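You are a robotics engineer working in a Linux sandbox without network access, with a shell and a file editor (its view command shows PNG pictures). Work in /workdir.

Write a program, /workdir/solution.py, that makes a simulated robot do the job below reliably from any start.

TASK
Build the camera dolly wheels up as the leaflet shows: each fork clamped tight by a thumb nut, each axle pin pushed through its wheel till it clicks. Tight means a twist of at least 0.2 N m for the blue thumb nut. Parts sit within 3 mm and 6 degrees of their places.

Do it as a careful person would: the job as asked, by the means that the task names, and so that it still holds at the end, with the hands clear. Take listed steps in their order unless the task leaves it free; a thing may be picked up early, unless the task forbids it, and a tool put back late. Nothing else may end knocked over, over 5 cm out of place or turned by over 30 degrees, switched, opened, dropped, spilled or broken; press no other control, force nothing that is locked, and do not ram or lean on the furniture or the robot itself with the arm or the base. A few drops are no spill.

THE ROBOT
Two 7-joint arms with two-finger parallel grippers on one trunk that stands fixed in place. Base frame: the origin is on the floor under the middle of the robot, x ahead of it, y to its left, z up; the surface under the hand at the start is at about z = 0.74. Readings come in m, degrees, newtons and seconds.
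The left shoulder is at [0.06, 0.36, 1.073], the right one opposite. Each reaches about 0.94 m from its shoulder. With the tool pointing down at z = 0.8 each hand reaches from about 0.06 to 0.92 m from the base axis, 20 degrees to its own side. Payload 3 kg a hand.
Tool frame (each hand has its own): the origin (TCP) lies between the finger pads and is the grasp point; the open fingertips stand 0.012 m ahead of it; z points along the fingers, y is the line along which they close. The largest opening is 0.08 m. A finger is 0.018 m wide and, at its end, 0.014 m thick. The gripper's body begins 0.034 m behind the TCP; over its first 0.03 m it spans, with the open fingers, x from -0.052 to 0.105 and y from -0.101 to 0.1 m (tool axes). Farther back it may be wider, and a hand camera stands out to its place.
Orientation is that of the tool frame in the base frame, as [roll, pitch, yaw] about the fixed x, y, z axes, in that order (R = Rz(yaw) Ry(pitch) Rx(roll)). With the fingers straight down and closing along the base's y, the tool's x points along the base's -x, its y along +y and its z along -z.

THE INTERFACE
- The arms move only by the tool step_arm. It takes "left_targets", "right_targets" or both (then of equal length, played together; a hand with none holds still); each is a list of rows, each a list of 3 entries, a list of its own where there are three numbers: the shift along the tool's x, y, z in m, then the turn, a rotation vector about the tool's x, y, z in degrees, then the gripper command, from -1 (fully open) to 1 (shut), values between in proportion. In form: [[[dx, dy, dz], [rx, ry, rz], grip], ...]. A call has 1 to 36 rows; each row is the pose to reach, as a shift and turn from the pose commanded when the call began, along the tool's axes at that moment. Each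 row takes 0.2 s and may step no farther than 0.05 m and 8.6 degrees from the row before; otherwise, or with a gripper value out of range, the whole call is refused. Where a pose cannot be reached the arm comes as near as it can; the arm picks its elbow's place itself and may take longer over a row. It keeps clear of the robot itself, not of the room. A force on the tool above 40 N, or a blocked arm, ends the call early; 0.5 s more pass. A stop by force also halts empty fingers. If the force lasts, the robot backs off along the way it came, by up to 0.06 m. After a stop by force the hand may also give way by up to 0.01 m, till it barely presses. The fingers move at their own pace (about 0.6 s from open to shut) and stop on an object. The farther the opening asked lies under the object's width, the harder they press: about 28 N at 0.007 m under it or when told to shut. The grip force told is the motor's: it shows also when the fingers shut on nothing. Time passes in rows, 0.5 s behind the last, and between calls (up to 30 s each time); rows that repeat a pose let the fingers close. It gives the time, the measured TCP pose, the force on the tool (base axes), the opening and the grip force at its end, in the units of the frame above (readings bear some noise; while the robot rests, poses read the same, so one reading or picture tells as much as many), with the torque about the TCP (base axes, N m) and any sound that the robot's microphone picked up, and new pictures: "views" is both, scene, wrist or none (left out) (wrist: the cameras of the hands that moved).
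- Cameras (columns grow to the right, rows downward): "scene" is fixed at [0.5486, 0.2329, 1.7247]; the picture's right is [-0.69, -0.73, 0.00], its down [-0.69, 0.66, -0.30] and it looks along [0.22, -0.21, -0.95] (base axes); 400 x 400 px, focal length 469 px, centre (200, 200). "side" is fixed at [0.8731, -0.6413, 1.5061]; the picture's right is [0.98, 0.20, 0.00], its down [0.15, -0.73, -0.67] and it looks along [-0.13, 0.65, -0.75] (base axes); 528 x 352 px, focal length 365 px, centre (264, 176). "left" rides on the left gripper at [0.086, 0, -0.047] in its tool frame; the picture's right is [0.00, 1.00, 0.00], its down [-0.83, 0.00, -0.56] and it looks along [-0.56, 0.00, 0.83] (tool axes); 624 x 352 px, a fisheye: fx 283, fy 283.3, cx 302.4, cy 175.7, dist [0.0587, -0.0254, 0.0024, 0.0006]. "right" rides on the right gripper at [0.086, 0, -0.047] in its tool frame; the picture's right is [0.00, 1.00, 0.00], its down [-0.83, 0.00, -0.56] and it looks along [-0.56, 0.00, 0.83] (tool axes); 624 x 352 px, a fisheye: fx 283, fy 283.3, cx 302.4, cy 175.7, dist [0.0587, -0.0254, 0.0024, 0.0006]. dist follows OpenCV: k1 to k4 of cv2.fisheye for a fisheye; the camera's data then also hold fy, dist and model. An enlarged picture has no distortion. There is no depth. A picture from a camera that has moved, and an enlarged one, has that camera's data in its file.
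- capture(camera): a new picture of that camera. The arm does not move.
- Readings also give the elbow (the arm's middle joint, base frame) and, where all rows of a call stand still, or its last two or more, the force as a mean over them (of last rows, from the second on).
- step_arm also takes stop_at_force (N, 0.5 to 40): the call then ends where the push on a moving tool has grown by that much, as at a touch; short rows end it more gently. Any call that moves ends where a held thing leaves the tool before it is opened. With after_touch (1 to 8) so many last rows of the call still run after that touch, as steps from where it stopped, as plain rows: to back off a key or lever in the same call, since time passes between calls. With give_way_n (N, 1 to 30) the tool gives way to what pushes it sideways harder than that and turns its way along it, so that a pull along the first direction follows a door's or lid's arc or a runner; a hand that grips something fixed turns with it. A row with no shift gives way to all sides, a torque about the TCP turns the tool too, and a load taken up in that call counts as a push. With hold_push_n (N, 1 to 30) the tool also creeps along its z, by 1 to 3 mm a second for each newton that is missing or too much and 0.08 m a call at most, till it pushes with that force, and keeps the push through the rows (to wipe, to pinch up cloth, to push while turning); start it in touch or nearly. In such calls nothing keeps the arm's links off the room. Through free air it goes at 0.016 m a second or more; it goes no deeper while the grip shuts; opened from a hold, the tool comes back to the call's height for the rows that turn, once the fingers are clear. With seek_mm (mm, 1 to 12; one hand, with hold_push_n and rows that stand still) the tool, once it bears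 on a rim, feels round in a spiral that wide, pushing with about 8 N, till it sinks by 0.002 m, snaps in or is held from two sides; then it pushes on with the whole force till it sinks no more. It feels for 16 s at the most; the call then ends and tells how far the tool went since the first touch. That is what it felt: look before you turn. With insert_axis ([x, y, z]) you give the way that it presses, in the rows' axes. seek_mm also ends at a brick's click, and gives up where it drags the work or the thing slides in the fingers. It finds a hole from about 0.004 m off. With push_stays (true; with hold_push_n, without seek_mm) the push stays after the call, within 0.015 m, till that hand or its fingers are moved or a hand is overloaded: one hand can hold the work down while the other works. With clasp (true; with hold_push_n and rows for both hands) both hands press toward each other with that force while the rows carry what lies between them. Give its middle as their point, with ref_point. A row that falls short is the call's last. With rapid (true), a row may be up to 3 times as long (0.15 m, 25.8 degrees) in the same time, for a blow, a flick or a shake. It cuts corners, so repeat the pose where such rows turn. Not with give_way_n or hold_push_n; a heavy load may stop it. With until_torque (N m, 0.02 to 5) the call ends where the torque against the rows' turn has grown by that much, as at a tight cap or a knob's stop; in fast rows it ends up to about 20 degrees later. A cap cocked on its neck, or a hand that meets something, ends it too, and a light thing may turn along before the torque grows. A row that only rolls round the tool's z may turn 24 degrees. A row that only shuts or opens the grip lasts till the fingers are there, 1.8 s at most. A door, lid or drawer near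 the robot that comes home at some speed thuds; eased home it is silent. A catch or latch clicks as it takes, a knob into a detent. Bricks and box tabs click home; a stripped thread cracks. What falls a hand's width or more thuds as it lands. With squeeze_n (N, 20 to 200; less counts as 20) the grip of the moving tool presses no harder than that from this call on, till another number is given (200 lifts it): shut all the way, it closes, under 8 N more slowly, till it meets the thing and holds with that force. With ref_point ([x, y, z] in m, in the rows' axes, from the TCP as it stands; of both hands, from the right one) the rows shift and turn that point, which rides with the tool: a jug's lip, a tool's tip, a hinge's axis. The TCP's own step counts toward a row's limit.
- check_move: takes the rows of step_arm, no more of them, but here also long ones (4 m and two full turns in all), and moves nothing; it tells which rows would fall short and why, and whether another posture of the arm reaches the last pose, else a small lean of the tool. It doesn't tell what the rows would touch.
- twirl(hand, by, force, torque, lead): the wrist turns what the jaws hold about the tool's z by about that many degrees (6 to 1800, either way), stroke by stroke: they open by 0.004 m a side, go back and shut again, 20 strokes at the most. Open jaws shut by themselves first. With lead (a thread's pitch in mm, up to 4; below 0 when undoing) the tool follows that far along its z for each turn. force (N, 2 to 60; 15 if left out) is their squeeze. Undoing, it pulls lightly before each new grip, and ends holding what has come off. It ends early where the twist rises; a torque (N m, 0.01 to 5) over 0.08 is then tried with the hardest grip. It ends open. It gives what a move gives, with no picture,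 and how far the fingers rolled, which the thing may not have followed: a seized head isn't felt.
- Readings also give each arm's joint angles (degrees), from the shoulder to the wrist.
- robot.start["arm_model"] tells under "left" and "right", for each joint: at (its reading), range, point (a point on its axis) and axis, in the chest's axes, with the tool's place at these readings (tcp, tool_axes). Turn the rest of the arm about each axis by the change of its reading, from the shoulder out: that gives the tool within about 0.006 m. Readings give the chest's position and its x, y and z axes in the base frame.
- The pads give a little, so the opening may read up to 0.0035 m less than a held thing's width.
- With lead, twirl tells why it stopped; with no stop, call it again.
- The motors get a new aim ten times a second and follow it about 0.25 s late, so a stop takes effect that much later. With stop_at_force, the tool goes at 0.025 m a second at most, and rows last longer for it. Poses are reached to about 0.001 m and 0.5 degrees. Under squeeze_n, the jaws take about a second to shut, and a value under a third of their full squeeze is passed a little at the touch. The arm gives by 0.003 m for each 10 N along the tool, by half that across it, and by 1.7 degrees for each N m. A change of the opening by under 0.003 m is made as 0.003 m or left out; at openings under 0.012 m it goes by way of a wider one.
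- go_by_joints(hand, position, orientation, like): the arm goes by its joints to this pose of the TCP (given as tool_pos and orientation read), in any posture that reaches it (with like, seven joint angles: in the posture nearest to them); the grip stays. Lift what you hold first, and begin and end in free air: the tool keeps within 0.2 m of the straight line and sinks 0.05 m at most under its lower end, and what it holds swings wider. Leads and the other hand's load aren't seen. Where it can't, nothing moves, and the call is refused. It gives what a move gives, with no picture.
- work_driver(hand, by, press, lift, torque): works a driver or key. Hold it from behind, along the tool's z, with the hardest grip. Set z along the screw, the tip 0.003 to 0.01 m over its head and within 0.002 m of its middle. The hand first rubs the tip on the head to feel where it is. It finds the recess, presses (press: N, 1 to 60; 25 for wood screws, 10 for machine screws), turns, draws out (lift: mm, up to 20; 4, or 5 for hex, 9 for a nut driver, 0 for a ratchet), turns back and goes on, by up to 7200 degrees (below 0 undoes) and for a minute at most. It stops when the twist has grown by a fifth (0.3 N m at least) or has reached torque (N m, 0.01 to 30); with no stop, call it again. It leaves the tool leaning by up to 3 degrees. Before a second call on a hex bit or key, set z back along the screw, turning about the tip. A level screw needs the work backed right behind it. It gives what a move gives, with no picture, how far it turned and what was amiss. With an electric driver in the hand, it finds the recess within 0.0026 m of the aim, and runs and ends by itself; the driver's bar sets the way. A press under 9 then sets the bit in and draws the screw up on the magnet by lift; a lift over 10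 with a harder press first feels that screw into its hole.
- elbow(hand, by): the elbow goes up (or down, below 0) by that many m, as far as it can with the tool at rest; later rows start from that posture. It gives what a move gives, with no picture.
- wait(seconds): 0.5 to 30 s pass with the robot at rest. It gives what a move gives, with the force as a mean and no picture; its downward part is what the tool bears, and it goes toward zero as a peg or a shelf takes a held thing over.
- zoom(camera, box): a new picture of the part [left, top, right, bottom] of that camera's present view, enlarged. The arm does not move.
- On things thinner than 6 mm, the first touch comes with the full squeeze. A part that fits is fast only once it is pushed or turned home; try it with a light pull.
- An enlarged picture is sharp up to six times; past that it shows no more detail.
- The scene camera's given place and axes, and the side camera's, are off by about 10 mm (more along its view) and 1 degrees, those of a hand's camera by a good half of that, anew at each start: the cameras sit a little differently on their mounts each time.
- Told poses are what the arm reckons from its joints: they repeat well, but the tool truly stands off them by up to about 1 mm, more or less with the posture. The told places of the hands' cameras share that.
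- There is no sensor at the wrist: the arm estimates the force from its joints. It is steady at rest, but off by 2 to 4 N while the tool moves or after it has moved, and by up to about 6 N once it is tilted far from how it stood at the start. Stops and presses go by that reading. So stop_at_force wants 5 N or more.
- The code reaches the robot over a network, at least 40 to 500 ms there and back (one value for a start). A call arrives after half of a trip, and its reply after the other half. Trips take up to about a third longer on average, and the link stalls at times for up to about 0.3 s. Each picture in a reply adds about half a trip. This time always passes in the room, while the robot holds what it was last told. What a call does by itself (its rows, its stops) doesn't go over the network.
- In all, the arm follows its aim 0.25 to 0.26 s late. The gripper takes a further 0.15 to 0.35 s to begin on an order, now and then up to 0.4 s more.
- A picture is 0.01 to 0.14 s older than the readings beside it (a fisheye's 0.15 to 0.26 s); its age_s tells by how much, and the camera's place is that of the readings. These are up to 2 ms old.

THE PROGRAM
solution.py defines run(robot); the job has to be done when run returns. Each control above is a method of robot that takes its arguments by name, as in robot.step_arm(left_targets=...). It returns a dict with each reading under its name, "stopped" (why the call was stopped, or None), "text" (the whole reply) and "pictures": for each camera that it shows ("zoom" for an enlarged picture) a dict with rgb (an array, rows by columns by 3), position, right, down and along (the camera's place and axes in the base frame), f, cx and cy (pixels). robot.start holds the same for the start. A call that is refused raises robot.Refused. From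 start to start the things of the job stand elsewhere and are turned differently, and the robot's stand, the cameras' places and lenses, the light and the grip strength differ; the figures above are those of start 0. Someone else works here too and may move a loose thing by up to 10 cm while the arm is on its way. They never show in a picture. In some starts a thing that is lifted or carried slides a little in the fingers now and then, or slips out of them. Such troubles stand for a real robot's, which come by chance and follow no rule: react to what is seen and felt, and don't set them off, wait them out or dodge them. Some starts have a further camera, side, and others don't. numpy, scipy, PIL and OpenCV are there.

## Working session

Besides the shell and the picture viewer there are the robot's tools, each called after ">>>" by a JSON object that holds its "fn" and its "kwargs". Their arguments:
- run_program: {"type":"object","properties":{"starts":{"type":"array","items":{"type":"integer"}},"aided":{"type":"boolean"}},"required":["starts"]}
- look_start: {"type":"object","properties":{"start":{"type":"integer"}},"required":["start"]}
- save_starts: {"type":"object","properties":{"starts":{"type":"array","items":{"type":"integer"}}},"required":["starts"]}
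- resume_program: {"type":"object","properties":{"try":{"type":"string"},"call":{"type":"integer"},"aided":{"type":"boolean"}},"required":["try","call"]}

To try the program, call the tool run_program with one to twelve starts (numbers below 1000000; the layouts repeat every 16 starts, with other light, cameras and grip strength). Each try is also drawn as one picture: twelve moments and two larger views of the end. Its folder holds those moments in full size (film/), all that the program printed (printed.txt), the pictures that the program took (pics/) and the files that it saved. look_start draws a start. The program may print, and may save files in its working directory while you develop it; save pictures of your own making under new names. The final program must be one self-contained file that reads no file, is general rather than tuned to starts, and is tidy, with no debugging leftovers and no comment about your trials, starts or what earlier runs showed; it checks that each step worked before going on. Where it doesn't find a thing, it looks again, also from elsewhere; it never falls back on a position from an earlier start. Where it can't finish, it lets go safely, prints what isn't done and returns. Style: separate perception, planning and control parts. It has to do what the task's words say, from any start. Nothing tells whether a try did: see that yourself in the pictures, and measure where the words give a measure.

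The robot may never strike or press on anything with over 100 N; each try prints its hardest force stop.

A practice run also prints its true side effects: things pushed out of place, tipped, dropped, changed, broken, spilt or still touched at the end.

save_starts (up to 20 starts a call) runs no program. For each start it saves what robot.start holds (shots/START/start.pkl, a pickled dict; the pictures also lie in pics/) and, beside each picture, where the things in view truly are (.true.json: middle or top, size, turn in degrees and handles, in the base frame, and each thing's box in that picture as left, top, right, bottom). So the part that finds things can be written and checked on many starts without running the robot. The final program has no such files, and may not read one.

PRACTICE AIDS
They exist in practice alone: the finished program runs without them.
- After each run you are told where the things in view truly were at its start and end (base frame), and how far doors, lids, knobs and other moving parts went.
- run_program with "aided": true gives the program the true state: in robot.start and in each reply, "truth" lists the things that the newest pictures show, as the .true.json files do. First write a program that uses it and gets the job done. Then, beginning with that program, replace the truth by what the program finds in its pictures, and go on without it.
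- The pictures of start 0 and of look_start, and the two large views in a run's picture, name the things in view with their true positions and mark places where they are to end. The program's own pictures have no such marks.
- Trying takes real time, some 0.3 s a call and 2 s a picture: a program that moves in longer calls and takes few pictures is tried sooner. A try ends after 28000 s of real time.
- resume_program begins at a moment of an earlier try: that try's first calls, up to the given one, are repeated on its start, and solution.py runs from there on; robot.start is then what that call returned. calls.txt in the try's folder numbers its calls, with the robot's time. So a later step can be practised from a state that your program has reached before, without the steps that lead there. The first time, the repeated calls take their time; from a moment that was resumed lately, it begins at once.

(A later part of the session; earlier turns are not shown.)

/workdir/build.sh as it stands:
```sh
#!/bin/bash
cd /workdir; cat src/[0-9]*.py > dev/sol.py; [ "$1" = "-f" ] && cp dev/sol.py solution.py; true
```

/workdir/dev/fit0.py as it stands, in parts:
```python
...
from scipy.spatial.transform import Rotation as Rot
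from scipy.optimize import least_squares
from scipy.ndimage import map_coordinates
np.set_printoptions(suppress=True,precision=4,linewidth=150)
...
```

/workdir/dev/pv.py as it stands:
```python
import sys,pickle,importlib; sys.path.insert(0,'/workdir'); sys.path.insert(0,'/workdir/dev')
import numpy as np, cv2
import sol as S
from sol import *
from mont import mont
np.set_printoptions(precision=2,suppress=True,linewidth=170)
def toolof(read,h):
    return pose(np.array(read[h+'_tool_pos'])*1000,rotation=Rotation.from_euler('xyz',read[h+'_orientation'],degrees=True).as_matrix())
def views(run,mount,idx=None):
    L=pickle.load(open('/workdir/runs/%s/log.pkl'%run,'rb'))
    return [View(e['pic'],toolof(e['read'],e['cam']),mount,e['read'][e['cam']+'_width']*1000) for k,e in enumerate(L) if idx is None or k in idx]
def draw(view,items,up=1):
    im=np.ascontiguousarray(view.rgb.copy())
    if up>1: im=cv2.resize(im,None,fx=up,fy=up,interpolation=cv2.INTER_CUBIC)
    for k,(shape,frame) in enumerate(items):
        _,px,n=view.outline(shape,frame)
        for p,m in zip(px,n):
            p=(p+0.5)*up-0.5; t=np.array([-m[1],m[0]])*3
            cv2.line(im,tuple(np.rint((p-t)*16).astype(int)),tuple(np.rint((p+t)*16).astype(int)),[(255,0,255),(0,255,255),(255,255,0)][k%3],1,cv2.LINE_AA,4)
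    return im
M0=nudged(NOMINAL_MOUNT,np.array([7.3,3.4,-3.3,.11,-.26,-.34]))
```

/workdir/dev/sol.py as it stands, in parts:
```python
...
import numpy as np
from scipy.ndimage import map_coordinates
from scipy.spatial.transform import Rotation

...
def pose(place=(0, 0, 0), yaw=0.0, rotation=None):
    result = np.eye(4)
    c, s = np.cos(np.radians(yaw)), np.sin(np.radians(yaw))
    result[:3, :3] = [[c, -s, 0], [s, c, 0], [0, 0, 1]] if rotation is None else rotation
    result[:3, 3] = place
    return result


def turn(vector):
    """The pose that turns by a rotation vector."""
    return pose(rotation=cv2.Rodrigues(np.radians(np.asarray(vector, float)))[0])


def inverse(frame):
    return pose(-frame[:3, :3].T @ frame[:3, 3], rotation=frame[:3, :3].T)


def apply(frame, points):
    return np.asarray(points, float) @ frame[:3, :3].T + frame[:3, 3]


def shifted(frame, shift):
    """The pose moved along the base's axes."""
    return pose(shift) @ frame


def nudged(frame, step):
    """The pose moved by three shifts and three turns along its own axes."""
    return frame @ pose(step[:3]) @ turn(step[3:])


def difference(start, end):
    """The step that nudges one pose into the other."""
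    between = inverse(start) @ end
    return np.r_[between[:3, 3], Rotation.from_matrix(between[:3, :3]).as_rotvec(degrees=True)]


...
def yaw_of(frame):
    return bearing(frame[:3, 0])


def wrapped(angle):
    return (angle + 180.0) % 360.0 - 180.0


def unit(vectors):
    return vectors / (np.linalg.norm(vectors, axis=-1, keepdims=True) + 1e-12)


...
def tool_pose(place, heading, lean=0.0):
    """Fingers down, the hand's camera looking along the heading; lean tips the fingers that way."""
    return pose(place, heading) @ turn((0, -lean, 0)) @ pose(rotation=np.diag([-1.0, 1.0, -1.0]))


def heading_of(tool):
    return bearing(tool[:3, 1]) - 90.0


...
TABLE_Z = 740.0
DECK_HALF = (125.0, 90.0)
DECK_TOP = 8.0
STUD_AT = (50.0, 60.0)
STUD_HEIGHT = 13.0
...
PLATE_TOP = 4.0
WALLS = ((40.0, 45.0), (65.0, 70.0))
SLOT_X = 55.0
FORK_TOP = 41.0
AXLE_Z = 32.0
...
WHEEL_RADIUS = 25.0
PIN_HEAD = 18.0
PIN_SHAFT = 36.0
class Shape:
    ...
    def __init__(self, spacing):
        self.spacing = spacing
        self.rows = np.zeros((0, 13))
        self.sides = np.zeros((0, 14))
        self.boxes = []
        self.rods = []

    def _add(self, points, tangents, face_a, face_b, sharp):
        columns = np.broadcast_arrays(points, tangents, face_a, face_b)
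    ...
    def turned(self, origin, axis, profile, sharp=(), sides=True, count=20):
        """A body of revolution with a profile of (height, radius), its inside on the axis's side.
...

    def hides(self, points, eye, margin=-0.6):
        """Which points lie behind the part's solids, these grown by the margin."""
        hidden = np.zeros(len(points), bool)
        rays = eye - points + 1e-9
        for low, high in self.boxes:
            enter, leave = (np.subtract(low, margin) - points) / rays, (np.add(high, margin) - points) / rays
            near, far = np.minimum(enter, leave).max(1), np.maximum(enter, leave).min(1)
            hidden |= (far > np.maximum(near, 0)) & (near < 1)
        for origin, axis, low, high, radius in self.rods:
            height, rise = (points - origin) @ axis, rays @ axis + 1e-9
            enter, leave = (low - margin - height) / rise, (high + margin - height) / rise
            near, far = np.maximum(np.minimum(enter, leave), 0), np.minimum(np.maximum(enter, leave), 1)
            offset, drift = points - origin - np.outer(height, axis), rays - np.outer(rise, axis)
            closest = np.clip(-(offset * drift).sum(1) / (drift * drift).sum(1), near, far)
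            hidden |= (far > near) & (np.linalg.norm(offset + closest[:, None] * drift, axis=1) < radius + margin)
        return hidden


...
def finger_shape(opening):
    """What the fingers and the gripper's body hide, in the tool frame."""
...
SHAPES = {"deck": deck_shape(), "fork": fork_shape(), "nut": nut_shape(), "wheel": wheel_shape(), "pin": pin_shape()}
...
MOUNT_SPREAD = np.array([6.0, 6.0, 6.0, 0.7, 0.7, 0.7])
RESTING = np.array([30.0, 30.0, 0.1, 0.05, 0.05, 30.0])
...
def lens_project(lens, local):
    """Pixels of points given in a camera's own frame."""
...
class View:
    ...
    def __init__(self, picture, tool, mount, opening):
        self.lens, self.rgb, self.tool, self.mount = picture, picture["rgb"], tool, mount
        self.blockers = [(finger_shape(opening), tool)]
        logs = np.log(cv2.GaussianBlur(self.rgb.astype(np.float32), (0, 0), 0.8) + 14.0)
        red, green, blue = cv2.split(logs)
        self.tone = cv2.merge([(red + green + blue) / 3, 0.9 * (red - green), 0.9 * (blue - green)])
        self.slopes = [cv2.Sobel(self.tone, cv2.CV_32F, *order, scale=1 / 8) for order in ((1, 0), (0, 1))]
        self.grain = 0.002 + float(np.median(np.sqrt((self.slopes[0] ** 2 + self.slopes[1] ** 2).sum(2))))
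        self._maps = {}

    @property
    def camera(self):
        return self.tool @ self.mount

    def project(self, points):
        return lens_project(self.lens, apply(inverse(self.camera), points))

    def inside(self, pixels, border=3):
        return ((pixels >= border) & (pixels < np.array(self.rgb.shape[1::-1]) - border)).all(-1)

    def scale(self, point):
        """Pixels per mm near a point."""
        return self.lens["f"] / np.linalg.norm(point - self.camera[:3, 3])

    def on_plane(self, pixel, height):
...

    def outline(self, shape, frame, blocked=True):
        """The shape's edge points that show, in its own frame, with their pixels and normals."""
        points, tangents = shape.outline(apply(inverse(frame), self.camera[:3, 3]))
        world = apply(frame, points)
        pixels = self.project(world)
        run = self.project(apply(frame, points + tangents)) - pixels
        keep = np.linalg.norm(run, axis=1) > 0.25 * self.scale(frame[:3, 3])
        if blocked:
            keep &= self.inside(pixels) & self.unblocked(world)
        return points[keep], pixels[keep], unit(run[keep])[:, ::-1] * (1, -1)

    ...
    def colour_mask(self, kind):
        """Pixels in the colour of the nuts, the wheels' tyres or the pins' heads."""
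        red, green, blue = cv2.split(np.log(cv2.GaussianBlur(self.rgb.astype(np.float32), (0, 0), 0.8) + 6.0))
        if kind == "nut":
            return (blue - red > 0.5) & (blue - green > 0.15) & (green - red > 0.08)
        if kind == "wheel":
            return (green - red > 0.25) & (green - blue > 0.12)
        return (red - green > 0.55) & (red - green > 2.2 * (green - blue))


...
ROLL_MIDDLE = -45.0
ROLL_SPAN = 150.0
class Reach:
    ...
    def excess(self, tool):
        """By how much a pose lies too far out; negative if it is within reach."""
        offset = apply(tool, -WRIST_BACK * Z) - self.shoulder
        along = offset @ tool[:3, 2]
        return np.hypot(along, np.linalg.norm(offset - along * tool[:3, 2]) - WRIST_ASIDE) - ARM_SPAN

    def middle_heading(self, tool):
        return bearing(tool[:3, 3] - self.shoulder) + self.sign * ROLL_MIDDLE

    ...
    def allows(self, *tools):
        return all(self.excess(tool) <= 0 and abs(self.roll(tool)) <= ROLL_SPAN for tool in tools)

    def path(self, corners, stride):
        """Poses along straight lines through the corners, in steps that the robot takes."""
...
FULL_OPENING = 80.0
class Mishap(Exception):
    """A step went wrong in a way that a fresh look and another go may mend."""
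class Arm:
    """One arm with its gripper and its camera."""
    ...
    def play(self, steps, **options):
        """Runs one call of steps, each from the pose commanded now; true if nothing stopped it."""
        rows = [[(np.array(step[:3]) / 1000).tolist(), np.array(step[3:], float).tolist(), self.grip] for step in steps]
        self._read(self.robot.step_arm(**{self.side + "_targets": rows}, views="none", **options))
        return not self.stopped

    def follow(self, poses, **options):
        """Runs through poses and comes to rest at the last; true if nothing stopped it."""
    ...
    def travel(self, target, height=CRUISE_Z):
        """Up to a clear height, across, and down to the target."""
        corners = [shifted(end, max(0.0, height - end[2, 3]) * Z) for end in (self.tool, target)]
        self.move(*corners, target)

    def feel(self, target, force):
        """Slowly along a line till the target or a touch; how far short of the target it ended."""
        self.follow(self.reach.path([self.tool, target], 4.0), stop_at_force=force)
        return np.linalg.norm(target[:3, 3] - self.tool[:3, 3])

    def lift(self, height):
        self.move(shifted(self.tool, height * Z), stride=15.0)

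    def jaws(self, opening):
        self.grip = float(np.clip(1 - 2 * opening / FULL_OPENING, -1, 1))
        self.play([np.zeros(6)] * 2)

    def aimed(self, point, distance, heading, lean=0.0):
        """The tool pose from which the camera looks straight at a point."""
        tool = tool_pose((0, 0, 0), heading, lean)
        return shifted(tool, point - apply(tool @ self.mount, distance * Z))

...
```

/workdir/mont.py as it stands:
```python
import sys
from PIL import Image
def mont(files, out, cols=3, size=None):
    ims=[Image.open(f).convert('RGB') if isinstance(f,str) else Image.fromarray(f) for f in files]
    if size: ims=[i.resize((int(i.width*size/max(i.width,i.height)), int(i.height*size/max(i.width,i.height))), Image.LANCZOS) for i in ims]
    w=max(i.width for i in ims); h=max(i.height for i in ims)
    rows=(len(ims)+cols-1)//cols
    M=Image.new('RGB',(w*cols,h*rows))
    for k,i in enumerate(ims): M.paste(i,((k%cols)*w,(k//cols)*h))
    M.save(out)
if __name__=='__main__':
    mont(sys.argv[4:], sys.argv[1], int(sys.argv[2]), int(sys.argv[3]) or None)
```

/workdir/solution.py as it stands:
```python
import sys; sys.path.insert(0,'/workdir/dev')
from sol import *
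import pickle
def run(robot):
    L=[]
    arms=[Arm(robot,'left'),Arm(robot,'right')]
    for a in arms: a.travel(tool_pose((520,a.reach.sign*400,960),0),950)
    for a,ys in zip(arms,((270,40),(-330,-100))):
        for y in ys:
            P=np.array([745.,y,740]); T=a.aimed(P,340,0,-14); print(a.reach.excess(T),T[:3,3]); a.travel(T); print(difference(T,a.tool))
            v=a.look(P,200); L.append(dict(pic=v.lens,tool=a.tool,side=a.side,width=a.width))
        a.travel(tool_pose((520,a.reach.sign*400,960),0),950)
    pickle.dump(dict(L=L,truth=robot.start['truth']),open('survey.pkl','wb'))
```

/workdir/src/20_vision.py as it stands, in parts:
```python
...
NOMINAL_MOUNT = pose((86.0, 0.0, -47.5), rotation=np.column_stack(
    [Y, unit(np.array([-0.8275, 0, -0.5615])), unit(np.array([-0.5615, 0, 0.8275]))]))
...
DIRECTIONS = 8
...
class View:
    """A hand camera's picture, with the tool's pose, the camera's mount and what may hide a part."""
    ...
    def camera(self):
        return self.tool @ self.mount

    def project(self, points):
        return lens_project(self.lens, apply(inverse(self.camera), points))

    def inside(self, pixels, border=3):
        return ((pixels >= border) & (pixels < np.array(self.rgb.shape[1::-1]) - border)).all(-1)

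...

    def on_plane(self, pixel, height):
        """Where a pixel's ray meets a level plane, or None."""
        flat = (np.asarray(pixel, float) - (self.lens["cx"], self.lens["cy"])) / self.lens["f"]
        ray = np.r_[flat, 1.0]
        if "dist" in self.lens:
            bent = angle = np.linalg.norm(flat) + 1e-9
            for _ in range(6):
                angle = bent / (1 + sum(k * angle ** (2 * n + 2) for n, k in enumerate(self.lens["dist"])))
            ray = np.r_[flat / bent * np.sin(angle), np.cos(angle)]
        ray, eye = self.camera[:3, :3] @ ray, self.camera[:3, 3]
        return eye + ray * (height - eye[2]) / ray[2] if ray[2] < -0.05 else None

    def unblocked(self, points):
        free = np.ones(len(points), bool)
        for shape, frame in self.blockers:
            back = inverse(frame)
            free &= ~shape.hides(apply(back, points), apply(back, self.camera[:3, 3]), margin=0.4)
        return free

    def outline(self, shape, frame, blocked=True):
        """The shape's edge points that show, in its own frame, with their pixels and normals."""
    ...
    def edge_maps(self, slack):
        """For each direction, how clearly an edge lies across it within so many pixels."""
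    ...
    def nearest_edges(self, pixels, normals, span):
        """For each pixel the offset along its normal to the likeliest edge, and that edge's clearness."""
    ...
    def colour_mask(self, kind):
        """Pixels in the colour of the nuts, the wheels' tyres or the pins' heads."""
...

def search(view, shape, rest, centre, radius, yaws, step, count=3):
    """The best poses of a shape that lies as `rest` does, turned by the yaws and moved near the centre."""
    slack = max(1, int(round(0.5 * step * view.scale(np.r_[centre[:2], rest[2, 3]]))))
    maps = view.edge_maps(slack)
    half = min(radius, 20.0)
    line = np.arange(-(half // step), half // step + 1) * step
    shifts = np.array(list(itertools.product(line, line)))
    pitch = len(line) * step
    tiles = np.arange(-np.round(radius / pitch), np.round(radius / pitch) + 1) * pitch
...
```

```bash
cd /workdir && python3 - <<'EOF'
s=open('src/20_vision.py').read()
i=s.index("def search(")
head=s[:i]
head=head[:head.index("    def on_plane(")]+'''    def on_plane(self, pixels, height):
        """Where the rays of pixels meet a level plane."""
        flat = (np.asarray(pixels, float) - (self.lens["cx"], self.lens["cy"])) / self.lens["f"]
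        rays, eye = np.c_[flat, np.ones(len(flat))] @ self.camera[:3, :3].T, self.camera[:3, 3]
        return eye + rays * (height - eye[2]) / np.minimum(rays[:, 2:], -0.05)

'''+head[head.index("    def unblocked("):]
tail='''def best_shift(view, shape, frame, axes, half, step, blocked=True):
    """The score and the pose of the shape's best shift along two axes, on a grid."""
    points, pixels, normals = view.outline(shape, frame, blocked)
    stride = 1 + len(points) // 110
    world, pixels, normals = apply(frame, points[::stride]), pixels[::stride], normals[::stride]
    if view.inside(pixels).sum() < 12:
        return -1.0, frame
    maps = view.edge_maps(max(1, int(round(0.5 * step * view.scale(frame[:3, 3])))))
    line = np.arange(-(half // step), half // step + 1) * step
    shifts = np.array(list(itertools.product(line, line)))
    rates = np.stack([view.project(world + axis) - pixels for axis in axes], axis=-1)
    columns, rows = np.rint(pixels[..., None] + rates @ shifts.T).astype(int).transpose(1, 0, 2)
    bins = np.rint(np.arctan2(normals[:, 1], normals[:, 0]) / np.pi * DIRECTIONS).astype(int) % DIRECTIONS
    scores = maps[bins[:, None], rows.clip(0, maps.shape[1] - 1), columns.clip(0, maps.shape[2] - 1)].mean(0)
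    return scores.max(), shifted(frame, shifts[scores.argmax()] @ np.array(axes))


def leaders(scored, count, distance=6.0, angle=12.0):
    """The best few of the scored poses that differ from one another."""
    best = []
    for score, frame in sorted(scored, key=lambda item: -item[0]):
        steps = [difference(frame, other) for _, other in best]
        if all(np.linalg.norm(step[:3]) > distance or np.linalg.norm(step[3:]) > angle for step in steps):
            best.append((score, frame))
            if len(best) == count:
                break
    return best


def edge_equations(view, shape, frame, span):
    """Weighted rows and right sides that tie a step of the pose to the edges seen."""
    points, pixels, normals = view.outline(shape, frame)
    if len(points) < 8:
        return np.zeros((0, 6)), np.zeros(0)
    scale = view.scale(frame[:3, 3])
    span = max(span * scale, 1.5)
    offsets, clearness = view.nearest_edges(pixels, normals, span)
    pull = np.stack([((view.project(apply(frame, points + 0.1 * axis)) - pixels) * normals).sum(1) / 0.1
                     for axis in (X, Y, Z)], axis=1)
    weights = np.sqrt(clearness / (1 + (offsets / (0.4 * span)) ** 2) ** 2) / max(0.6 * scale, 1.5)
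    return np.hstack([pull, np.radians(np.cross(points, pull))]) * weights[:, None], offsets * weights


def support(view, shape, frame):
    """The share of the shape's outline that edges in the picture bear out."""
    points, pixels, normals = view.outline(shape, frame)
    if len(points) < 20:
        return 0.0
    slack = max(0.45 * view.scale(frame[:3, 3]), 0.9)
    offsets, clearness = view.nearest_edges(pixels, normals, 1.5 * slack)
    return float(np.mean(clearness * np.exp(-0.5 * (offsets / slack) ** 4)))


def fit(view, shape, start, spread, spans=(2.5, 2.0, 1.5, 1.0, 0.8, 0.6, 0.6)):
    """The support and the pose that lays the outline on the picture's edges.

    The spread tells how far each of the pose's own six axes may stray from the start.
    """
    frame, spread = start, np.array(spread, float)
    for span in spans:
        rows, sides = edge_equations(view, shape, frame, span)
        rows, sides = np.vstack([rows, np.diag(1 / spread)]), np.r_[sides, difference(frame, start) / spread]
        frame = nudged(frame, np.linalg.lstsq(rows, sides, rcond=None)[0])
    return support(view, shape, frame), frame


'''
open('src/20_vision.py','w').write(head+tail)
EOF
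cat > src/25_find.py <<'EOF'
WORK_AREA = ((545.0, -520.0), (965.0, 460.0))
REST_Z = {"deck": 0.0, "fork": 0.0, "nut": 0.0, "wheel": 31.0, "pin": 15.5}
YAWS = {"deck": np.arange(0, 180, 4), "fork": np.arange(0, 360, 10), "nut": [0], "wheel": np.arange(0, 180, 10),
        "pin": np.arange(0, 360, 12)}
COLOUR_SPOTS = {"nut": [(9 * c, 9 * s, z) for c, s in ((1, 0), (0, 1), (-1, 0), (0, -1)) for z in (6, 15)],
                "wheel": [(x, 24 * np.sin(a), 24 * np.cos(a)) for x in (-5, 5) for a in (-0.9, -0.3, 0.3, 0.9)],
                "pin": [(x, y, 0) for x in (4, 9, 14) for y in (-4, 0, 4)]}
TILE = 40.0


def coloured_share(view, kind, frame):
    """How much of a part shows in its kind's colour; 1 for the kinds that have none."""
    if kind not in COLOUR_SPOTS:
        return 1.0
    pixels = view.project(apply(frame, COLOUR_SPOTS[kind]))
    columns, rows = pixels[view.inside(pixels)].astype(int).T
    return view.colour_mask(kind)[rows, columns].sum() / len(pixels)


def tiles(view, kind):
    """Places of the work area, a tile apart, that the view shows and where a part of this kind may lie."""
    if kind in COLOUR_SPOTS:
        pixels = np.argwhere(view.colour_mask(kind)[::2, ::2])[:, ::-1] * 2
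        spots = view.on_plane(pixels, TABLE_Z + REST_Z[kind] + 8)[:, :2]
        cells, counts = np.unique(np.round(spots / TILE), axis=0, return_counts=True)
        places = cells[counts >= 4] * TILE
    else:
        places = np.array(list(itertools.product(*(np.arange(low, high, TILE) for low, high in zip(*WORK_AREA)))))
        places = places[view.inside(view.project(np.c_[places, np.full(len(places), TABLE_Z)]), border=25)]
    return [place for place in places if in_work_area(place)]


def in_work_area(place):
    return bool(np.all(place[:2] >= WORK_AREA[0]) and np.all(place[:2] <= WORK_AREA[1]))


def detect(view, kind, count=6):
    """Scored poses of the resting parts of a kind in a wide view, best first."""
    shape = SHAPES[kind]
    rest = pose((-28, 0, 0)) if kind == "fork" else np.eye(4)
    scored = [best_shift(view, shape, pose((*place, TABLE_Z + REST_Z[kind]), yaw) @ rest, (X, Y), 0.6 * TILE, 3.0, False)
              for place in tiles(view, kind) for yaw in YAWS[kind]]
    fitted = [fit(view, shape, frame, LOOSELY) for _, frame in leaders(scored, 3 * count)]
    fitted = [(score, frame) for score, frame in fitted if coloured_share(view, kind, frame) > 0.3]
    return leaders(fitted, count, distance=22.0, angle=360.0)


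EOF
sed -i 's/^RESTING = .*/RESTING = (30.0, 30.0, 0.1, 0.05, 0.05, 30.0)\nLOOSELY = (30.0, 30.0, 3.0, 0.3, 0.3, 30.0)/' src/20_vision.py
./build.sh
cat > dev/t4.py <<'EOF'
from pv import *
import time,glob,json
def layout(k):
    T={}
    for f in glob.glob('/workdir/shots/%d/pics/*.true.json'%(k%16)):
        j=json.load(open(f)); j=j if isinstance(j,list) else j.get('things',j)
        for t in j: T[(t['name'],tuple(np.round(t['centre'],2)))]=t
    return list(T.values())
NAME=dict(deck='deck',fork='fork',nut='nut',wheel='dolly wheel',pin='pin')
if __name__=='__main__':
  for st in map(int,sys.argv[2:]):
    D=pickle.load(open('runs/015_start%d/survey.pkl'%st,'rb')); T=layout(st); out=[]
    for k,e in enumerate(D['L']):
        v=View(e['pic'],e['tool'],NOMINAL_MOUNT,e['width']); items=[]
        for kind in sys.argv[1].split(','):
            if kind=='deck' and k in(0,2): continue
            t=time.time(); R=detect(v,kind); s=''
            for sc,f in R:
                c=apply(f,[28 if kind=='fork' else -9 if kind=='pin' else 0,0,0])
                d=min(np.linalg.norm(c[:2]-1000*np.array(x['centre'][:2])) for x in T if NAME[kind] in x['name'])
                s+=' %s%.2f(%d)'%('*' if d<18 else '',sc,d)
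                if sc>.45: items.append((SHAPES[kind],f))
            if R: print(st,k,kind,'%.1fs'%(time.time()-t),s)
        out.append(draw(v,items))
    mont(out,'m%d.png'%(1+st%2),2,None)
EOF
python3 dev/t4.py fork,deck,nut,wheel,pin 16 & python3 dev/t4.py fork,deck,nut,wheel,pin 23 > o1.txt; wait; cat o1.txt
```

```text
16 0 fork 17.1s  *0.50(7) 0.30(180) 0.30(263) 0.29(274) 0.27(259) 0.27(156)
16 0 nut 0.2s  *0.72(8) *0.70(7)
16 0 wheel 1.4s  *0.62(13) *0.60(13)
16 0 pin 1.4s  *0.86(9) *0.83(10)
16 1 fork 19.0s  *0.85(4) 0.72(55) *0.70(5) *0.64(6) 0.36(25) *0.33(7)
16 1 deck 29.0s  *0.38(6) 0.18(195) 0.17(161) 0.15(27) 0.15(214) 0.15(174)
16 1 nut 0.2s  *0.75(5) *0.38(10)
16 1 pin 1.4s  *0.70(8) *0.70(7)
16 2 fork 23.5s  *0.42(5) 0.26(261) 0.25(299) 0.23(230) 0.22(26) *0.21(10)
16 2 nut 0.4s  *0.40(2) *0.38(3)
16 2 wheel 1.7s  *0.69(2) *0.57(2)
16 2 pin 2.0s  *0.67(1) 0.53(42)
16 3 fork 18.5s  *0.71(2) *0.70(1) *0.63(5) 0.42(33) 0.40(27) 0.33(56)
16 3 deck 28.8s  *0.54(3) 0.31(101) 0.17(98) 0.17(122) 0.16(115) 0.16(133)
16 3 nut 0.1s  *0.47(2)
16 3 wheel 1.4s  *0.51(2) 0.24(26)
23 0 fork 17.4s  *0.72(5) 0.42(51) 0.33(211) 0.29(305) 0.29(297) 0.29(290)
23 0 nut 0.2s  *0.79(3) *0.62(5)
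23 0 wheel 2.5s  *0.60(2) *0.52(0) 0.41(25)
23 0 pin 2.6s  *0.62(3) *0.55(2)
23 1 fork 19.4s  *0.75(5) *0.70(5) *0.52(5) 0.37(54) 0.31(31) 0.31(33)
23 1 deck 33.1s  *0.53(3) 0.36(101) 0.24(119) 0.20(287) 0.18(142) 0.16(305)
23 1 nut 0.3s  *0.75(3)
23 1 wheel 1.6s  *0.61(3)
23 1 pin 1.6s  *0.80(3) *0.55(2)
23 2 fork 21.4s  *0.70(8) 0.37(266) 0.32(248) 0.29(161) 0.28(251) 0.26(351)
23 2 nut 0.4s  *0.65(10) *0.54(7)
23 2 wheel 2.2s  0.64(19) 0.60(18)
23 2 pin 1.6s  *0.79(13) 0.73(29)
23 3 fork 18.2s  *0.76(8) *0.60(10) 0.49(52) *0.42(5) 0.38(57) 0.36(31)
23 3 deck 27.8s  0.22(19) 0.21(213) 0.19(160) 0.17(298) 0.15(166) 0.15(168)
23 3 nut 0.2s  *0.81(7) *0.77(8)
23 3 wheel 1.6s  0.21(27)
23 3 pin 1.5s  0.46(30) *0.41(11) 0.36(258)
```

View /workdir/m2.png

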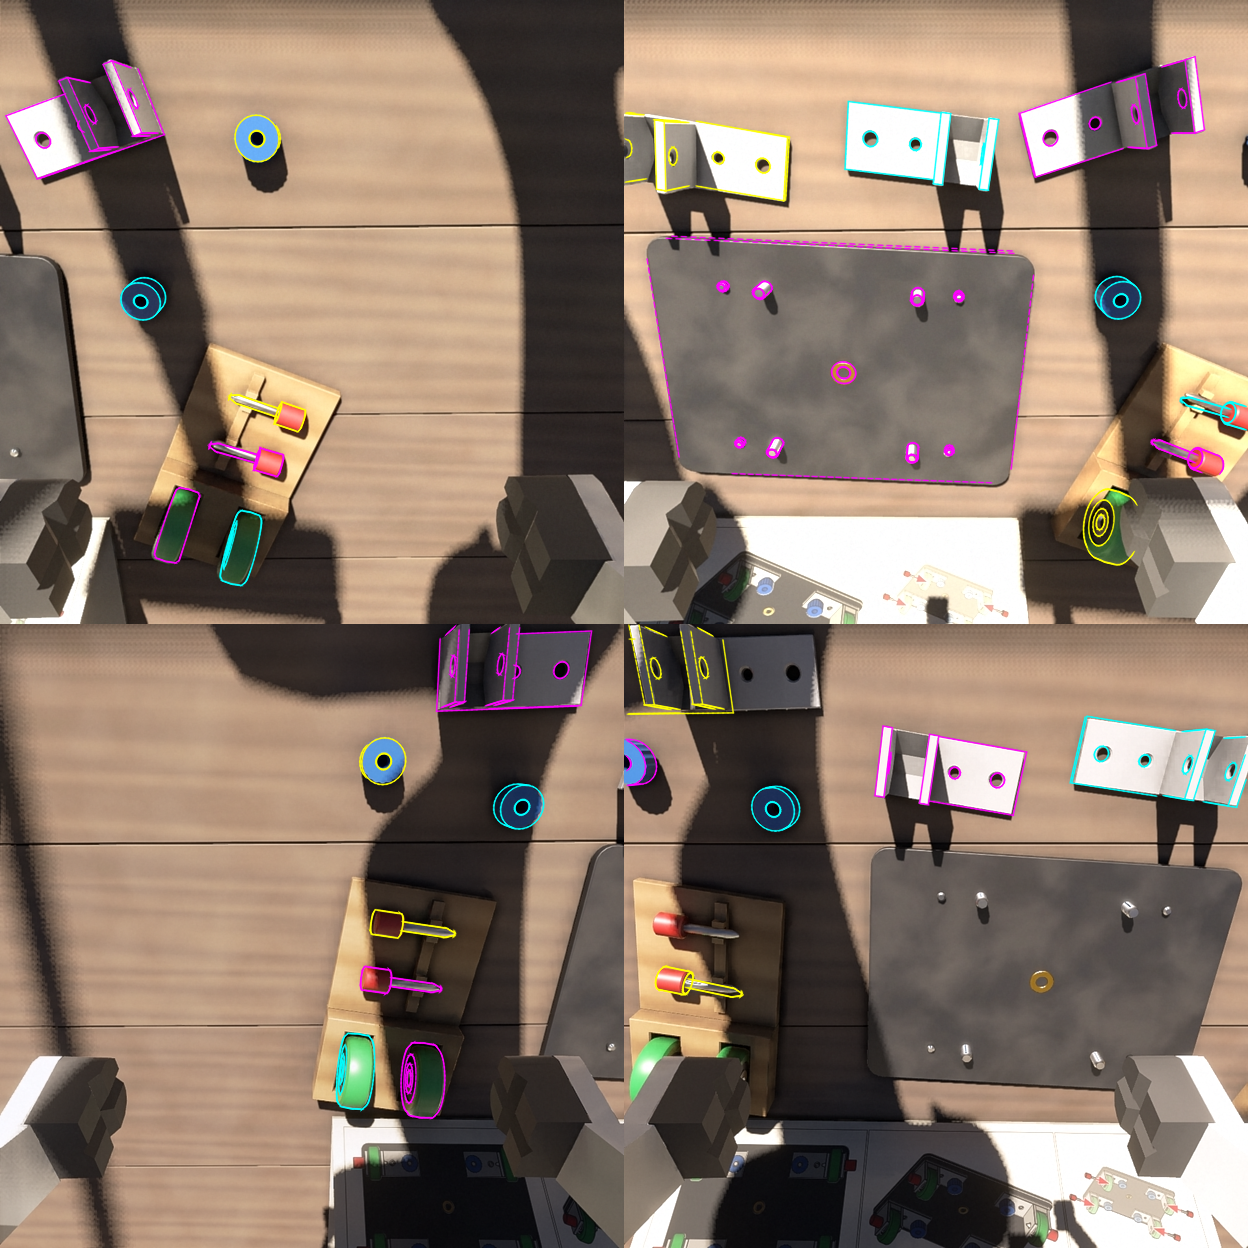

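```bash
cd /workdir && df -h . | tail -1 && python3 - <<'EOF'
s=open('src/10_shapes.py').read()
s=s.replace("        self.rods = []\n","        self.rods = []\n        self._sketches = {}\n")
s=s.replace('''    def hides(self,''','''    def sketch(self, eye):
        """A thinned outline from about that place, kept for the next time."""
        pitch = 2.0 ** np.round(np.log2(np.linalg.norm(eye) / 7))
        key = tuple(np.round(eye / pitch) * pitch)
        if key not in self._sketches:
            points, tangents = self.outline(np.array(key))
            stride = 1 + len(points) // 120
            self._sketches[key] = points[::stride], tangents[::stride]
        return self._sketches[key]

    def hides(self,''')
open('src/10_shapes.py','w').write(s)
s=open('src/20_vision.py').read()
s=s.replace('''    def outline(self, shape, frame, blocked=True):
        """The shape's edge points that show, in its own frame, with their pixels and normals."""
        points, tangents = shape.outline(apply(inverse(frame), self.camera[:3, 3]))''','''    def outline(self, shape, frame, rough=False, blocked=True):
        """The shape's edge points that show, in its own frame, with their pixels and normals."""
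        eye = apply(inverse(frame), self.camera[:3, 3])
        points, tangents = shape.sketch(eye) if rough else shape.outline(eye)''')
s=s.replace('''    points, pixels, normals = view.outline(shape, frame, blocked)
    stride = 1 + len(points) // 110
    world, pixels, normals = apply(frame, points[::stride]), pixels[::stride], normals[::stride]
''','''    points, pixels, normals = view.outline(shape, frame, rough=True, blocked=blocked)
    world = apply(frame, points)
''')
s=s.replace("shifts = np.array(list(itertools.product(line, line)))","shifts = np.stack(np.meshgrid(line, line), axis=-1).reshape(-1, 2)")
s=s.replace('''        self.lens, self.rgb, self.tool, self.mount = picture, picture["rgb"], tool, mount
''','''        self.lens, self.rgb, self.tool = picture, picture["rgb"], tool
        self.remount(mount)
''')
s=s.replace('''    @property
    def camera(self):
        return self.tool @ self.mount

    def project(self, points):
        return lens_project(self.lens, apply(inverse(self.camera), points))
''','''    def remount(self, mount):
        self.camera = self.tool @ mount
        self._to_camera = inverse(self.camera)

    def project(self, points):
        return lens_project(self.lens, apply(self._to_camera, points))
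''')
s=s.replace("RESTING = (30.0, 30.0, 0.1, 0.05, 0.05, 30.0)","RESTING = (30.0, 30.0, 0.3, 0.1, 0.1, 30.0)\nFREELY = (30.0, 30.0, 10.0, 5.0, 5.0, 30.0)")
s=s.replace('''        red, green, blue = cv2.split(np.log(cv2.GaussianBlur(self.rgb.astype(np.float32), (0, 0), 0.8) + 6.0))
''','''        red, green, blue = self.logs
''')
s=s.replace('''        logs = np.log(cv2.GaussianBlur(self.rgb.astype(np.float32), (0, 0), 0.8) + 14.0)
        red, green, blue = cv2.split(logs)
''','''        smooth = cv2.GaussianBlur(self.rgb.astype(np.float32), (0, 0), 0.8)
        self.logs = cv2.split(np.log(smooth + 6.0))
        red, green, blue = cv2.split(np.log(smooth + 14.0))
''')
s=s.replace('''def leaders(scored, count, distance=6.0, angle=12.0):
    """The best few of the scored poses that differ from one another."""
    best = []
    for score, frame in sorted(scored, key=lambda item: -item[0]):
        steps = [difference(frame, other) for _, other in best]
        if all(np.linalg.norm(step[:3]) > distance or np.linalg.norm(step[3:]) > angle for step in steps):
''','''def alike(first, second):
    step = difference(first, second)
    return np.linalg.norm(step[:3]) < 5.0 and np.linalg.norm(step[3:]) < 11.0


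def leaders(scored, count, same=alike):
    """The best few of the scored poses that differ from one another."""
    best = []
    for score, frame in sorted(scored, key=lambda item: -item[0]):
        if not any(same(frame, other) for _, other in best):
''')
open('src/20_vision.py','w').write(s)
s=open('src/00_head.py').read()
s=s.replace("from scipy.ndimage import map_coordinates\n","from scipy.optimize import least_squares\n")
open('src/00_head.py','w').write(s)
EOF
cat > src/25_find.py <<'EOF'
WORK_AREA = ((545.0, -520.0), (965.0, 460.0))
TILE = 44.0
REST_Z = {"deck": 0.0, "fork": 0.0, "nut": 0.0, "wheel": 31.0, "pin": 15.5}
YAWS = {"deck": np.arange(0, 180, 4), "fork": np.arange(0, 360, 10), "nut": [0], "wheel": np.arange(0, 180, 10),
        "pin": np.arange(0, 360, 12)}
MIDDLES = {"deck": (0, 0, 8), "fork": (28, 0, 15), "nut": (0, 0, 10), "wheel": (0, 0, 0), "pin": (-9, 0, 0)}
RADII = {"deck": 150.0, "fork": 48.0, "nut": 15.0, "wheel": 27.0, "pin": 28.0}
COLOUR_SPOTS = {"nut": [(12 * c, 12 * s, z) for c, s in ((1, 0), (0, 1), (-1, 0), (0, -1)) for z in (7, 11, 14)],
                "wheel": [(x, 24 * np.sin(a), 24 * np.cos(a)) for x in (-5, 5) for a in (-0.9, -0.3, 0.3, 0.9)],
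                "pin": [(x, y, 0) for x in (4, 9, 14) for y in (-4, 0, 4)]}
IN_FINGERS = {"fork": (0.7, 10, 10, 15, 0.7, 0.7), "nut": (10, 0.7, 10, 0.7, 15, 0.01),
              "wheel": (0.7, 10, 10, 0.01, 0.7, 0.7), "pin": (10, 0.7, 10, 0.01, 15, 0.7)}
SEEN = 0.42
PLAIN = 0.65


def middle(kind, frame):
    return apply(frame, MIDDLES[kind])


def overlap(kind, first, second):
    """Whether two poses are too near for two parts of a kind."""
    return np.linalg.norm(middle(kind, first) - middle(kind, second)) < 0.5 * RADII[kind] + 12


def in_work_area(place):
    return bool(np.all(place[:2] >= WORK_AREA[0]) and np.all(place[:2] <= WORK_AREA[1]))


def coloured_share(view, kind, frame):
    """How much of a part shows in its kind's colour; 1 for the kinds that have none."""
    if kind not in COLOUR_SPOTS:
        return 1.0
    pixels = view.project(apply(frame, COLOUR_SPOTS[kind]))
    columns, rows = pixels[view.inside(pixels)].astype(int).T
    return view.colour_mask(kind)[rows, columns].sum() / len(pixels)


def shown_share(view, kind, frame):
    """How much of a part's outline lies in the picture, clear of the fingers."""
    whole, shown = (len(view.outline(SHAPES[kind], frame, True, blocked)[0]) for blocked in (False, True))
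    return shown / max(whole, 1)


def tiles(view, kind):
    """Places of the work area, a tile apart, that the view shows and where a part of this kind may lie."""
    if kind in COLOUR_SPOTS:
        pixels = np.argwhere(view.colour_mask(kind)[::2, ::2])[:, ::-1] * 2
        spots = view.on_plane(pixels, TABLE_Z + REST_Z[kind] + 8)[:, :2]
        cells, counts = np.unique(np.round(spots / TILE), axis=0, return_counts=True)
        places = cells[counts >= 4] * TILE
    else:
        places = np.array(list(itertools.product(*(np.arange(low, high, TILE) for low, high in zip(*WORK_AREA)))))
        pixels = view.project(np.c_[places, np.full(len(places), TABLE_Z)])
        places = places[view.inside(pixels, border=110 if kind == "deck" else 25)]
    return places


def detect(view, kind, count=5):
    """Scored poses of the resting parts of a kind that a wide view shows, best first."""
    shape, rest = SHAPES[kind], pose(np.multiply(MIDDLES[kind], (-1, -1, 0)))
    scored = [best_shift(view, shape, pose((*place, TABLE_Z + REST_Z[kind]), yaw) @ rest, (X, Y), 0.56 * TILE, 3.5, False)
              for place in tiles(view, kind) for yaw in YAWS[kind]]
    fitted = [fit(view, shape, frame, LOOSELY) for _, frame in leaders(scored, 3 * count)]
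    fitted = [(score, frame) for score, frame in fitted if in_work_area(middle(kind, frame))
              and coloured_share(view, kind, frame) > 0.25 and shown_share(view, kind, frame) > 0.75]
    return leaders(fitted, count, lambda first, second: overlap(kind, first, second))


def relocate(view, kind, frame, spread=RESTING, pivot=None, slack=14.0):
    """The support and the pose of a part that a close view shows near where it is expected."""
    shape = SHAPES[kind]
    best = fit(view, shape, frame, spread)
    if best[0] < PLAIN:
        pivot = pose(middle(kind, frame) if pivot is None else pivot)
        starts = [pivot @ pose(yaw=yaw) @ inverse(pivot) @ frame for yaw in ([0] if kind == "nut" else range(-15, 16, 3))]
        scored = [best_shift(view, shape, start, (X, Y), slack, 1.5) for start in starts]
        best = max([best] + [fit(view, shape, start, spread) for _, start in leaders(scored, 3)], key=lambda item: item[0])
    return best


def held_pose(view, kind, frame):
    """The support and the pose of a part in the fingers, where it may have slid and swung."""
    shape = SHAPES[kind]
    best = fit(view, shape, frame, IN_FINGERS[kind])
    if best[0] < PLAIN:
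        swings = [0] if kind == "wheel" else range(-30, 31, 5)
        starts = [view.tool @ turn(swing * Y) @ inverse(view.tool) @ frame for swing in swings]
        scored = [best_shift(view, shape, start, view.tool[:3, [0, 2]].T, 14.0, 1.5) for start in starts]
        fitted = [fit(view, shape, start, IN_FINGERS[kind]) for _, start in leaders(scored, 4)]
        best = max([best] + fitted, key=lambda item: item[0])
    return best


def along_its_way(view, kind, seat, axis, travel):
    """The support of a part on its way into a seat, and its step from that seat."""
    spread = np.r_[0.7 + 5 * axis, np.full(3, 1.0)]
    fitted = [fit(view, SHAPES[kind], seat @ pose(way * axis), spread, spans=(1.5, 1.2, 0.8, 0.6, 0.6))
              for way in np.arange(0, travel + 1, 2.0)]
    score, frame = max(fitted, key=lambda item: item[0])
    return score, difference(seat, frame)


def solve_mount(sightings):
    """The camera's mount, the pose of a fork on the table that it saw from several sides, and the misfit."""
    marks = []
    for view, frame in sightings:
        points, pixels, _ = view.outline(SHAPES["fork"], frame, rough=True)
        marks.append((view, points, pixels, view.scale(frame[:3, 3])))
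    first = sightings[0][1]

    def poses(step):
        return nudged(NOMINAL_MOUNT, step[:6]), pose((*step[6:8], TABLE_Z), step[8])

    def misfits(step):
        mount, fork = poses(step)
        errors = [(lens_project(view.lens, apply(inverse(view.tool @ mount) @ fork, points)) - pixels).ravel() / scale
                  for view, points, pixels, scale in marks]
        return np.concatenate([0.6 * step[:6] / MOUNT_SPREAD] + errors)

    result = least_squares(misfits, np.r_[np.zeros(6), first[:2, 3], yaw_of(first)])
    return *poses(result.x), np.sqrt(np.mean(result.fun ** 2))


EOF
cat > src/35_plans.py <<'EOF'
STEPS = ("fork", "nut", "wheel", "pin")
SEATS = {"fork": pose(), "nut": pose((0, 0, PLATE_TOP)), "wheel": pose((SLOT_X, 0, AXLE_Z)),
         "pin": pose((WALLS[1][1], 0, AXLE_Z))}
GRIPS = {"fork": [tool_pose((SLOT_X, 0, 30.0), heading) for heading in (90, -90)],
         "nut": [tool_pose((0, 0, 15.5), 0)],
         "wheel": [tool_pose((0, 0, 23.0), 90)],
         "pin": [tool_pose((PIN_HEAD / 2, 0, 6.5), 180)]}
WIDTHS = {"fork": 30.0, "nut": 25.0, "wheel": 18.0, "pin": 15.0}
OPENINGS = {"fork": 48.0, "nut": 40.0, "wheel": 32.0, "pin": 28.0}
SEAT_YAWS = {"fork": (0,), "nut": (90, -90), "wheel": (0, 180), "pin": (0,)}
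HOVERS = {"fork": (-28, 0, -22), "nut": (-12, 0, -24), "wheel": (-22, 0, -42), "pin": (-35, 0, -48)}
LOOK_HEIGHT = 62.0
HAND_BOXES = (((-52, -101, -110), (52, 101, -34)), ((0, -35, -80), (105, 35, -34)))
DRAG_RADIUS = 130.0


class Site:
    """One corner of the deck, with the kinds of part that are mounted there."""

    def __init__(self, end, side):
        self.offset = pose((end * STUD_AT[0], side * STUD_AT[1], DECK_TOP), 0 if end > 0 else 180)
        self.name = ("near " if side > 0 else "far ") + ("left" if end > 0 else "right")
        self.parts = []


class Bench:
    """What is known of the things on the table."""

    def __init__(self):
        self.deck = None
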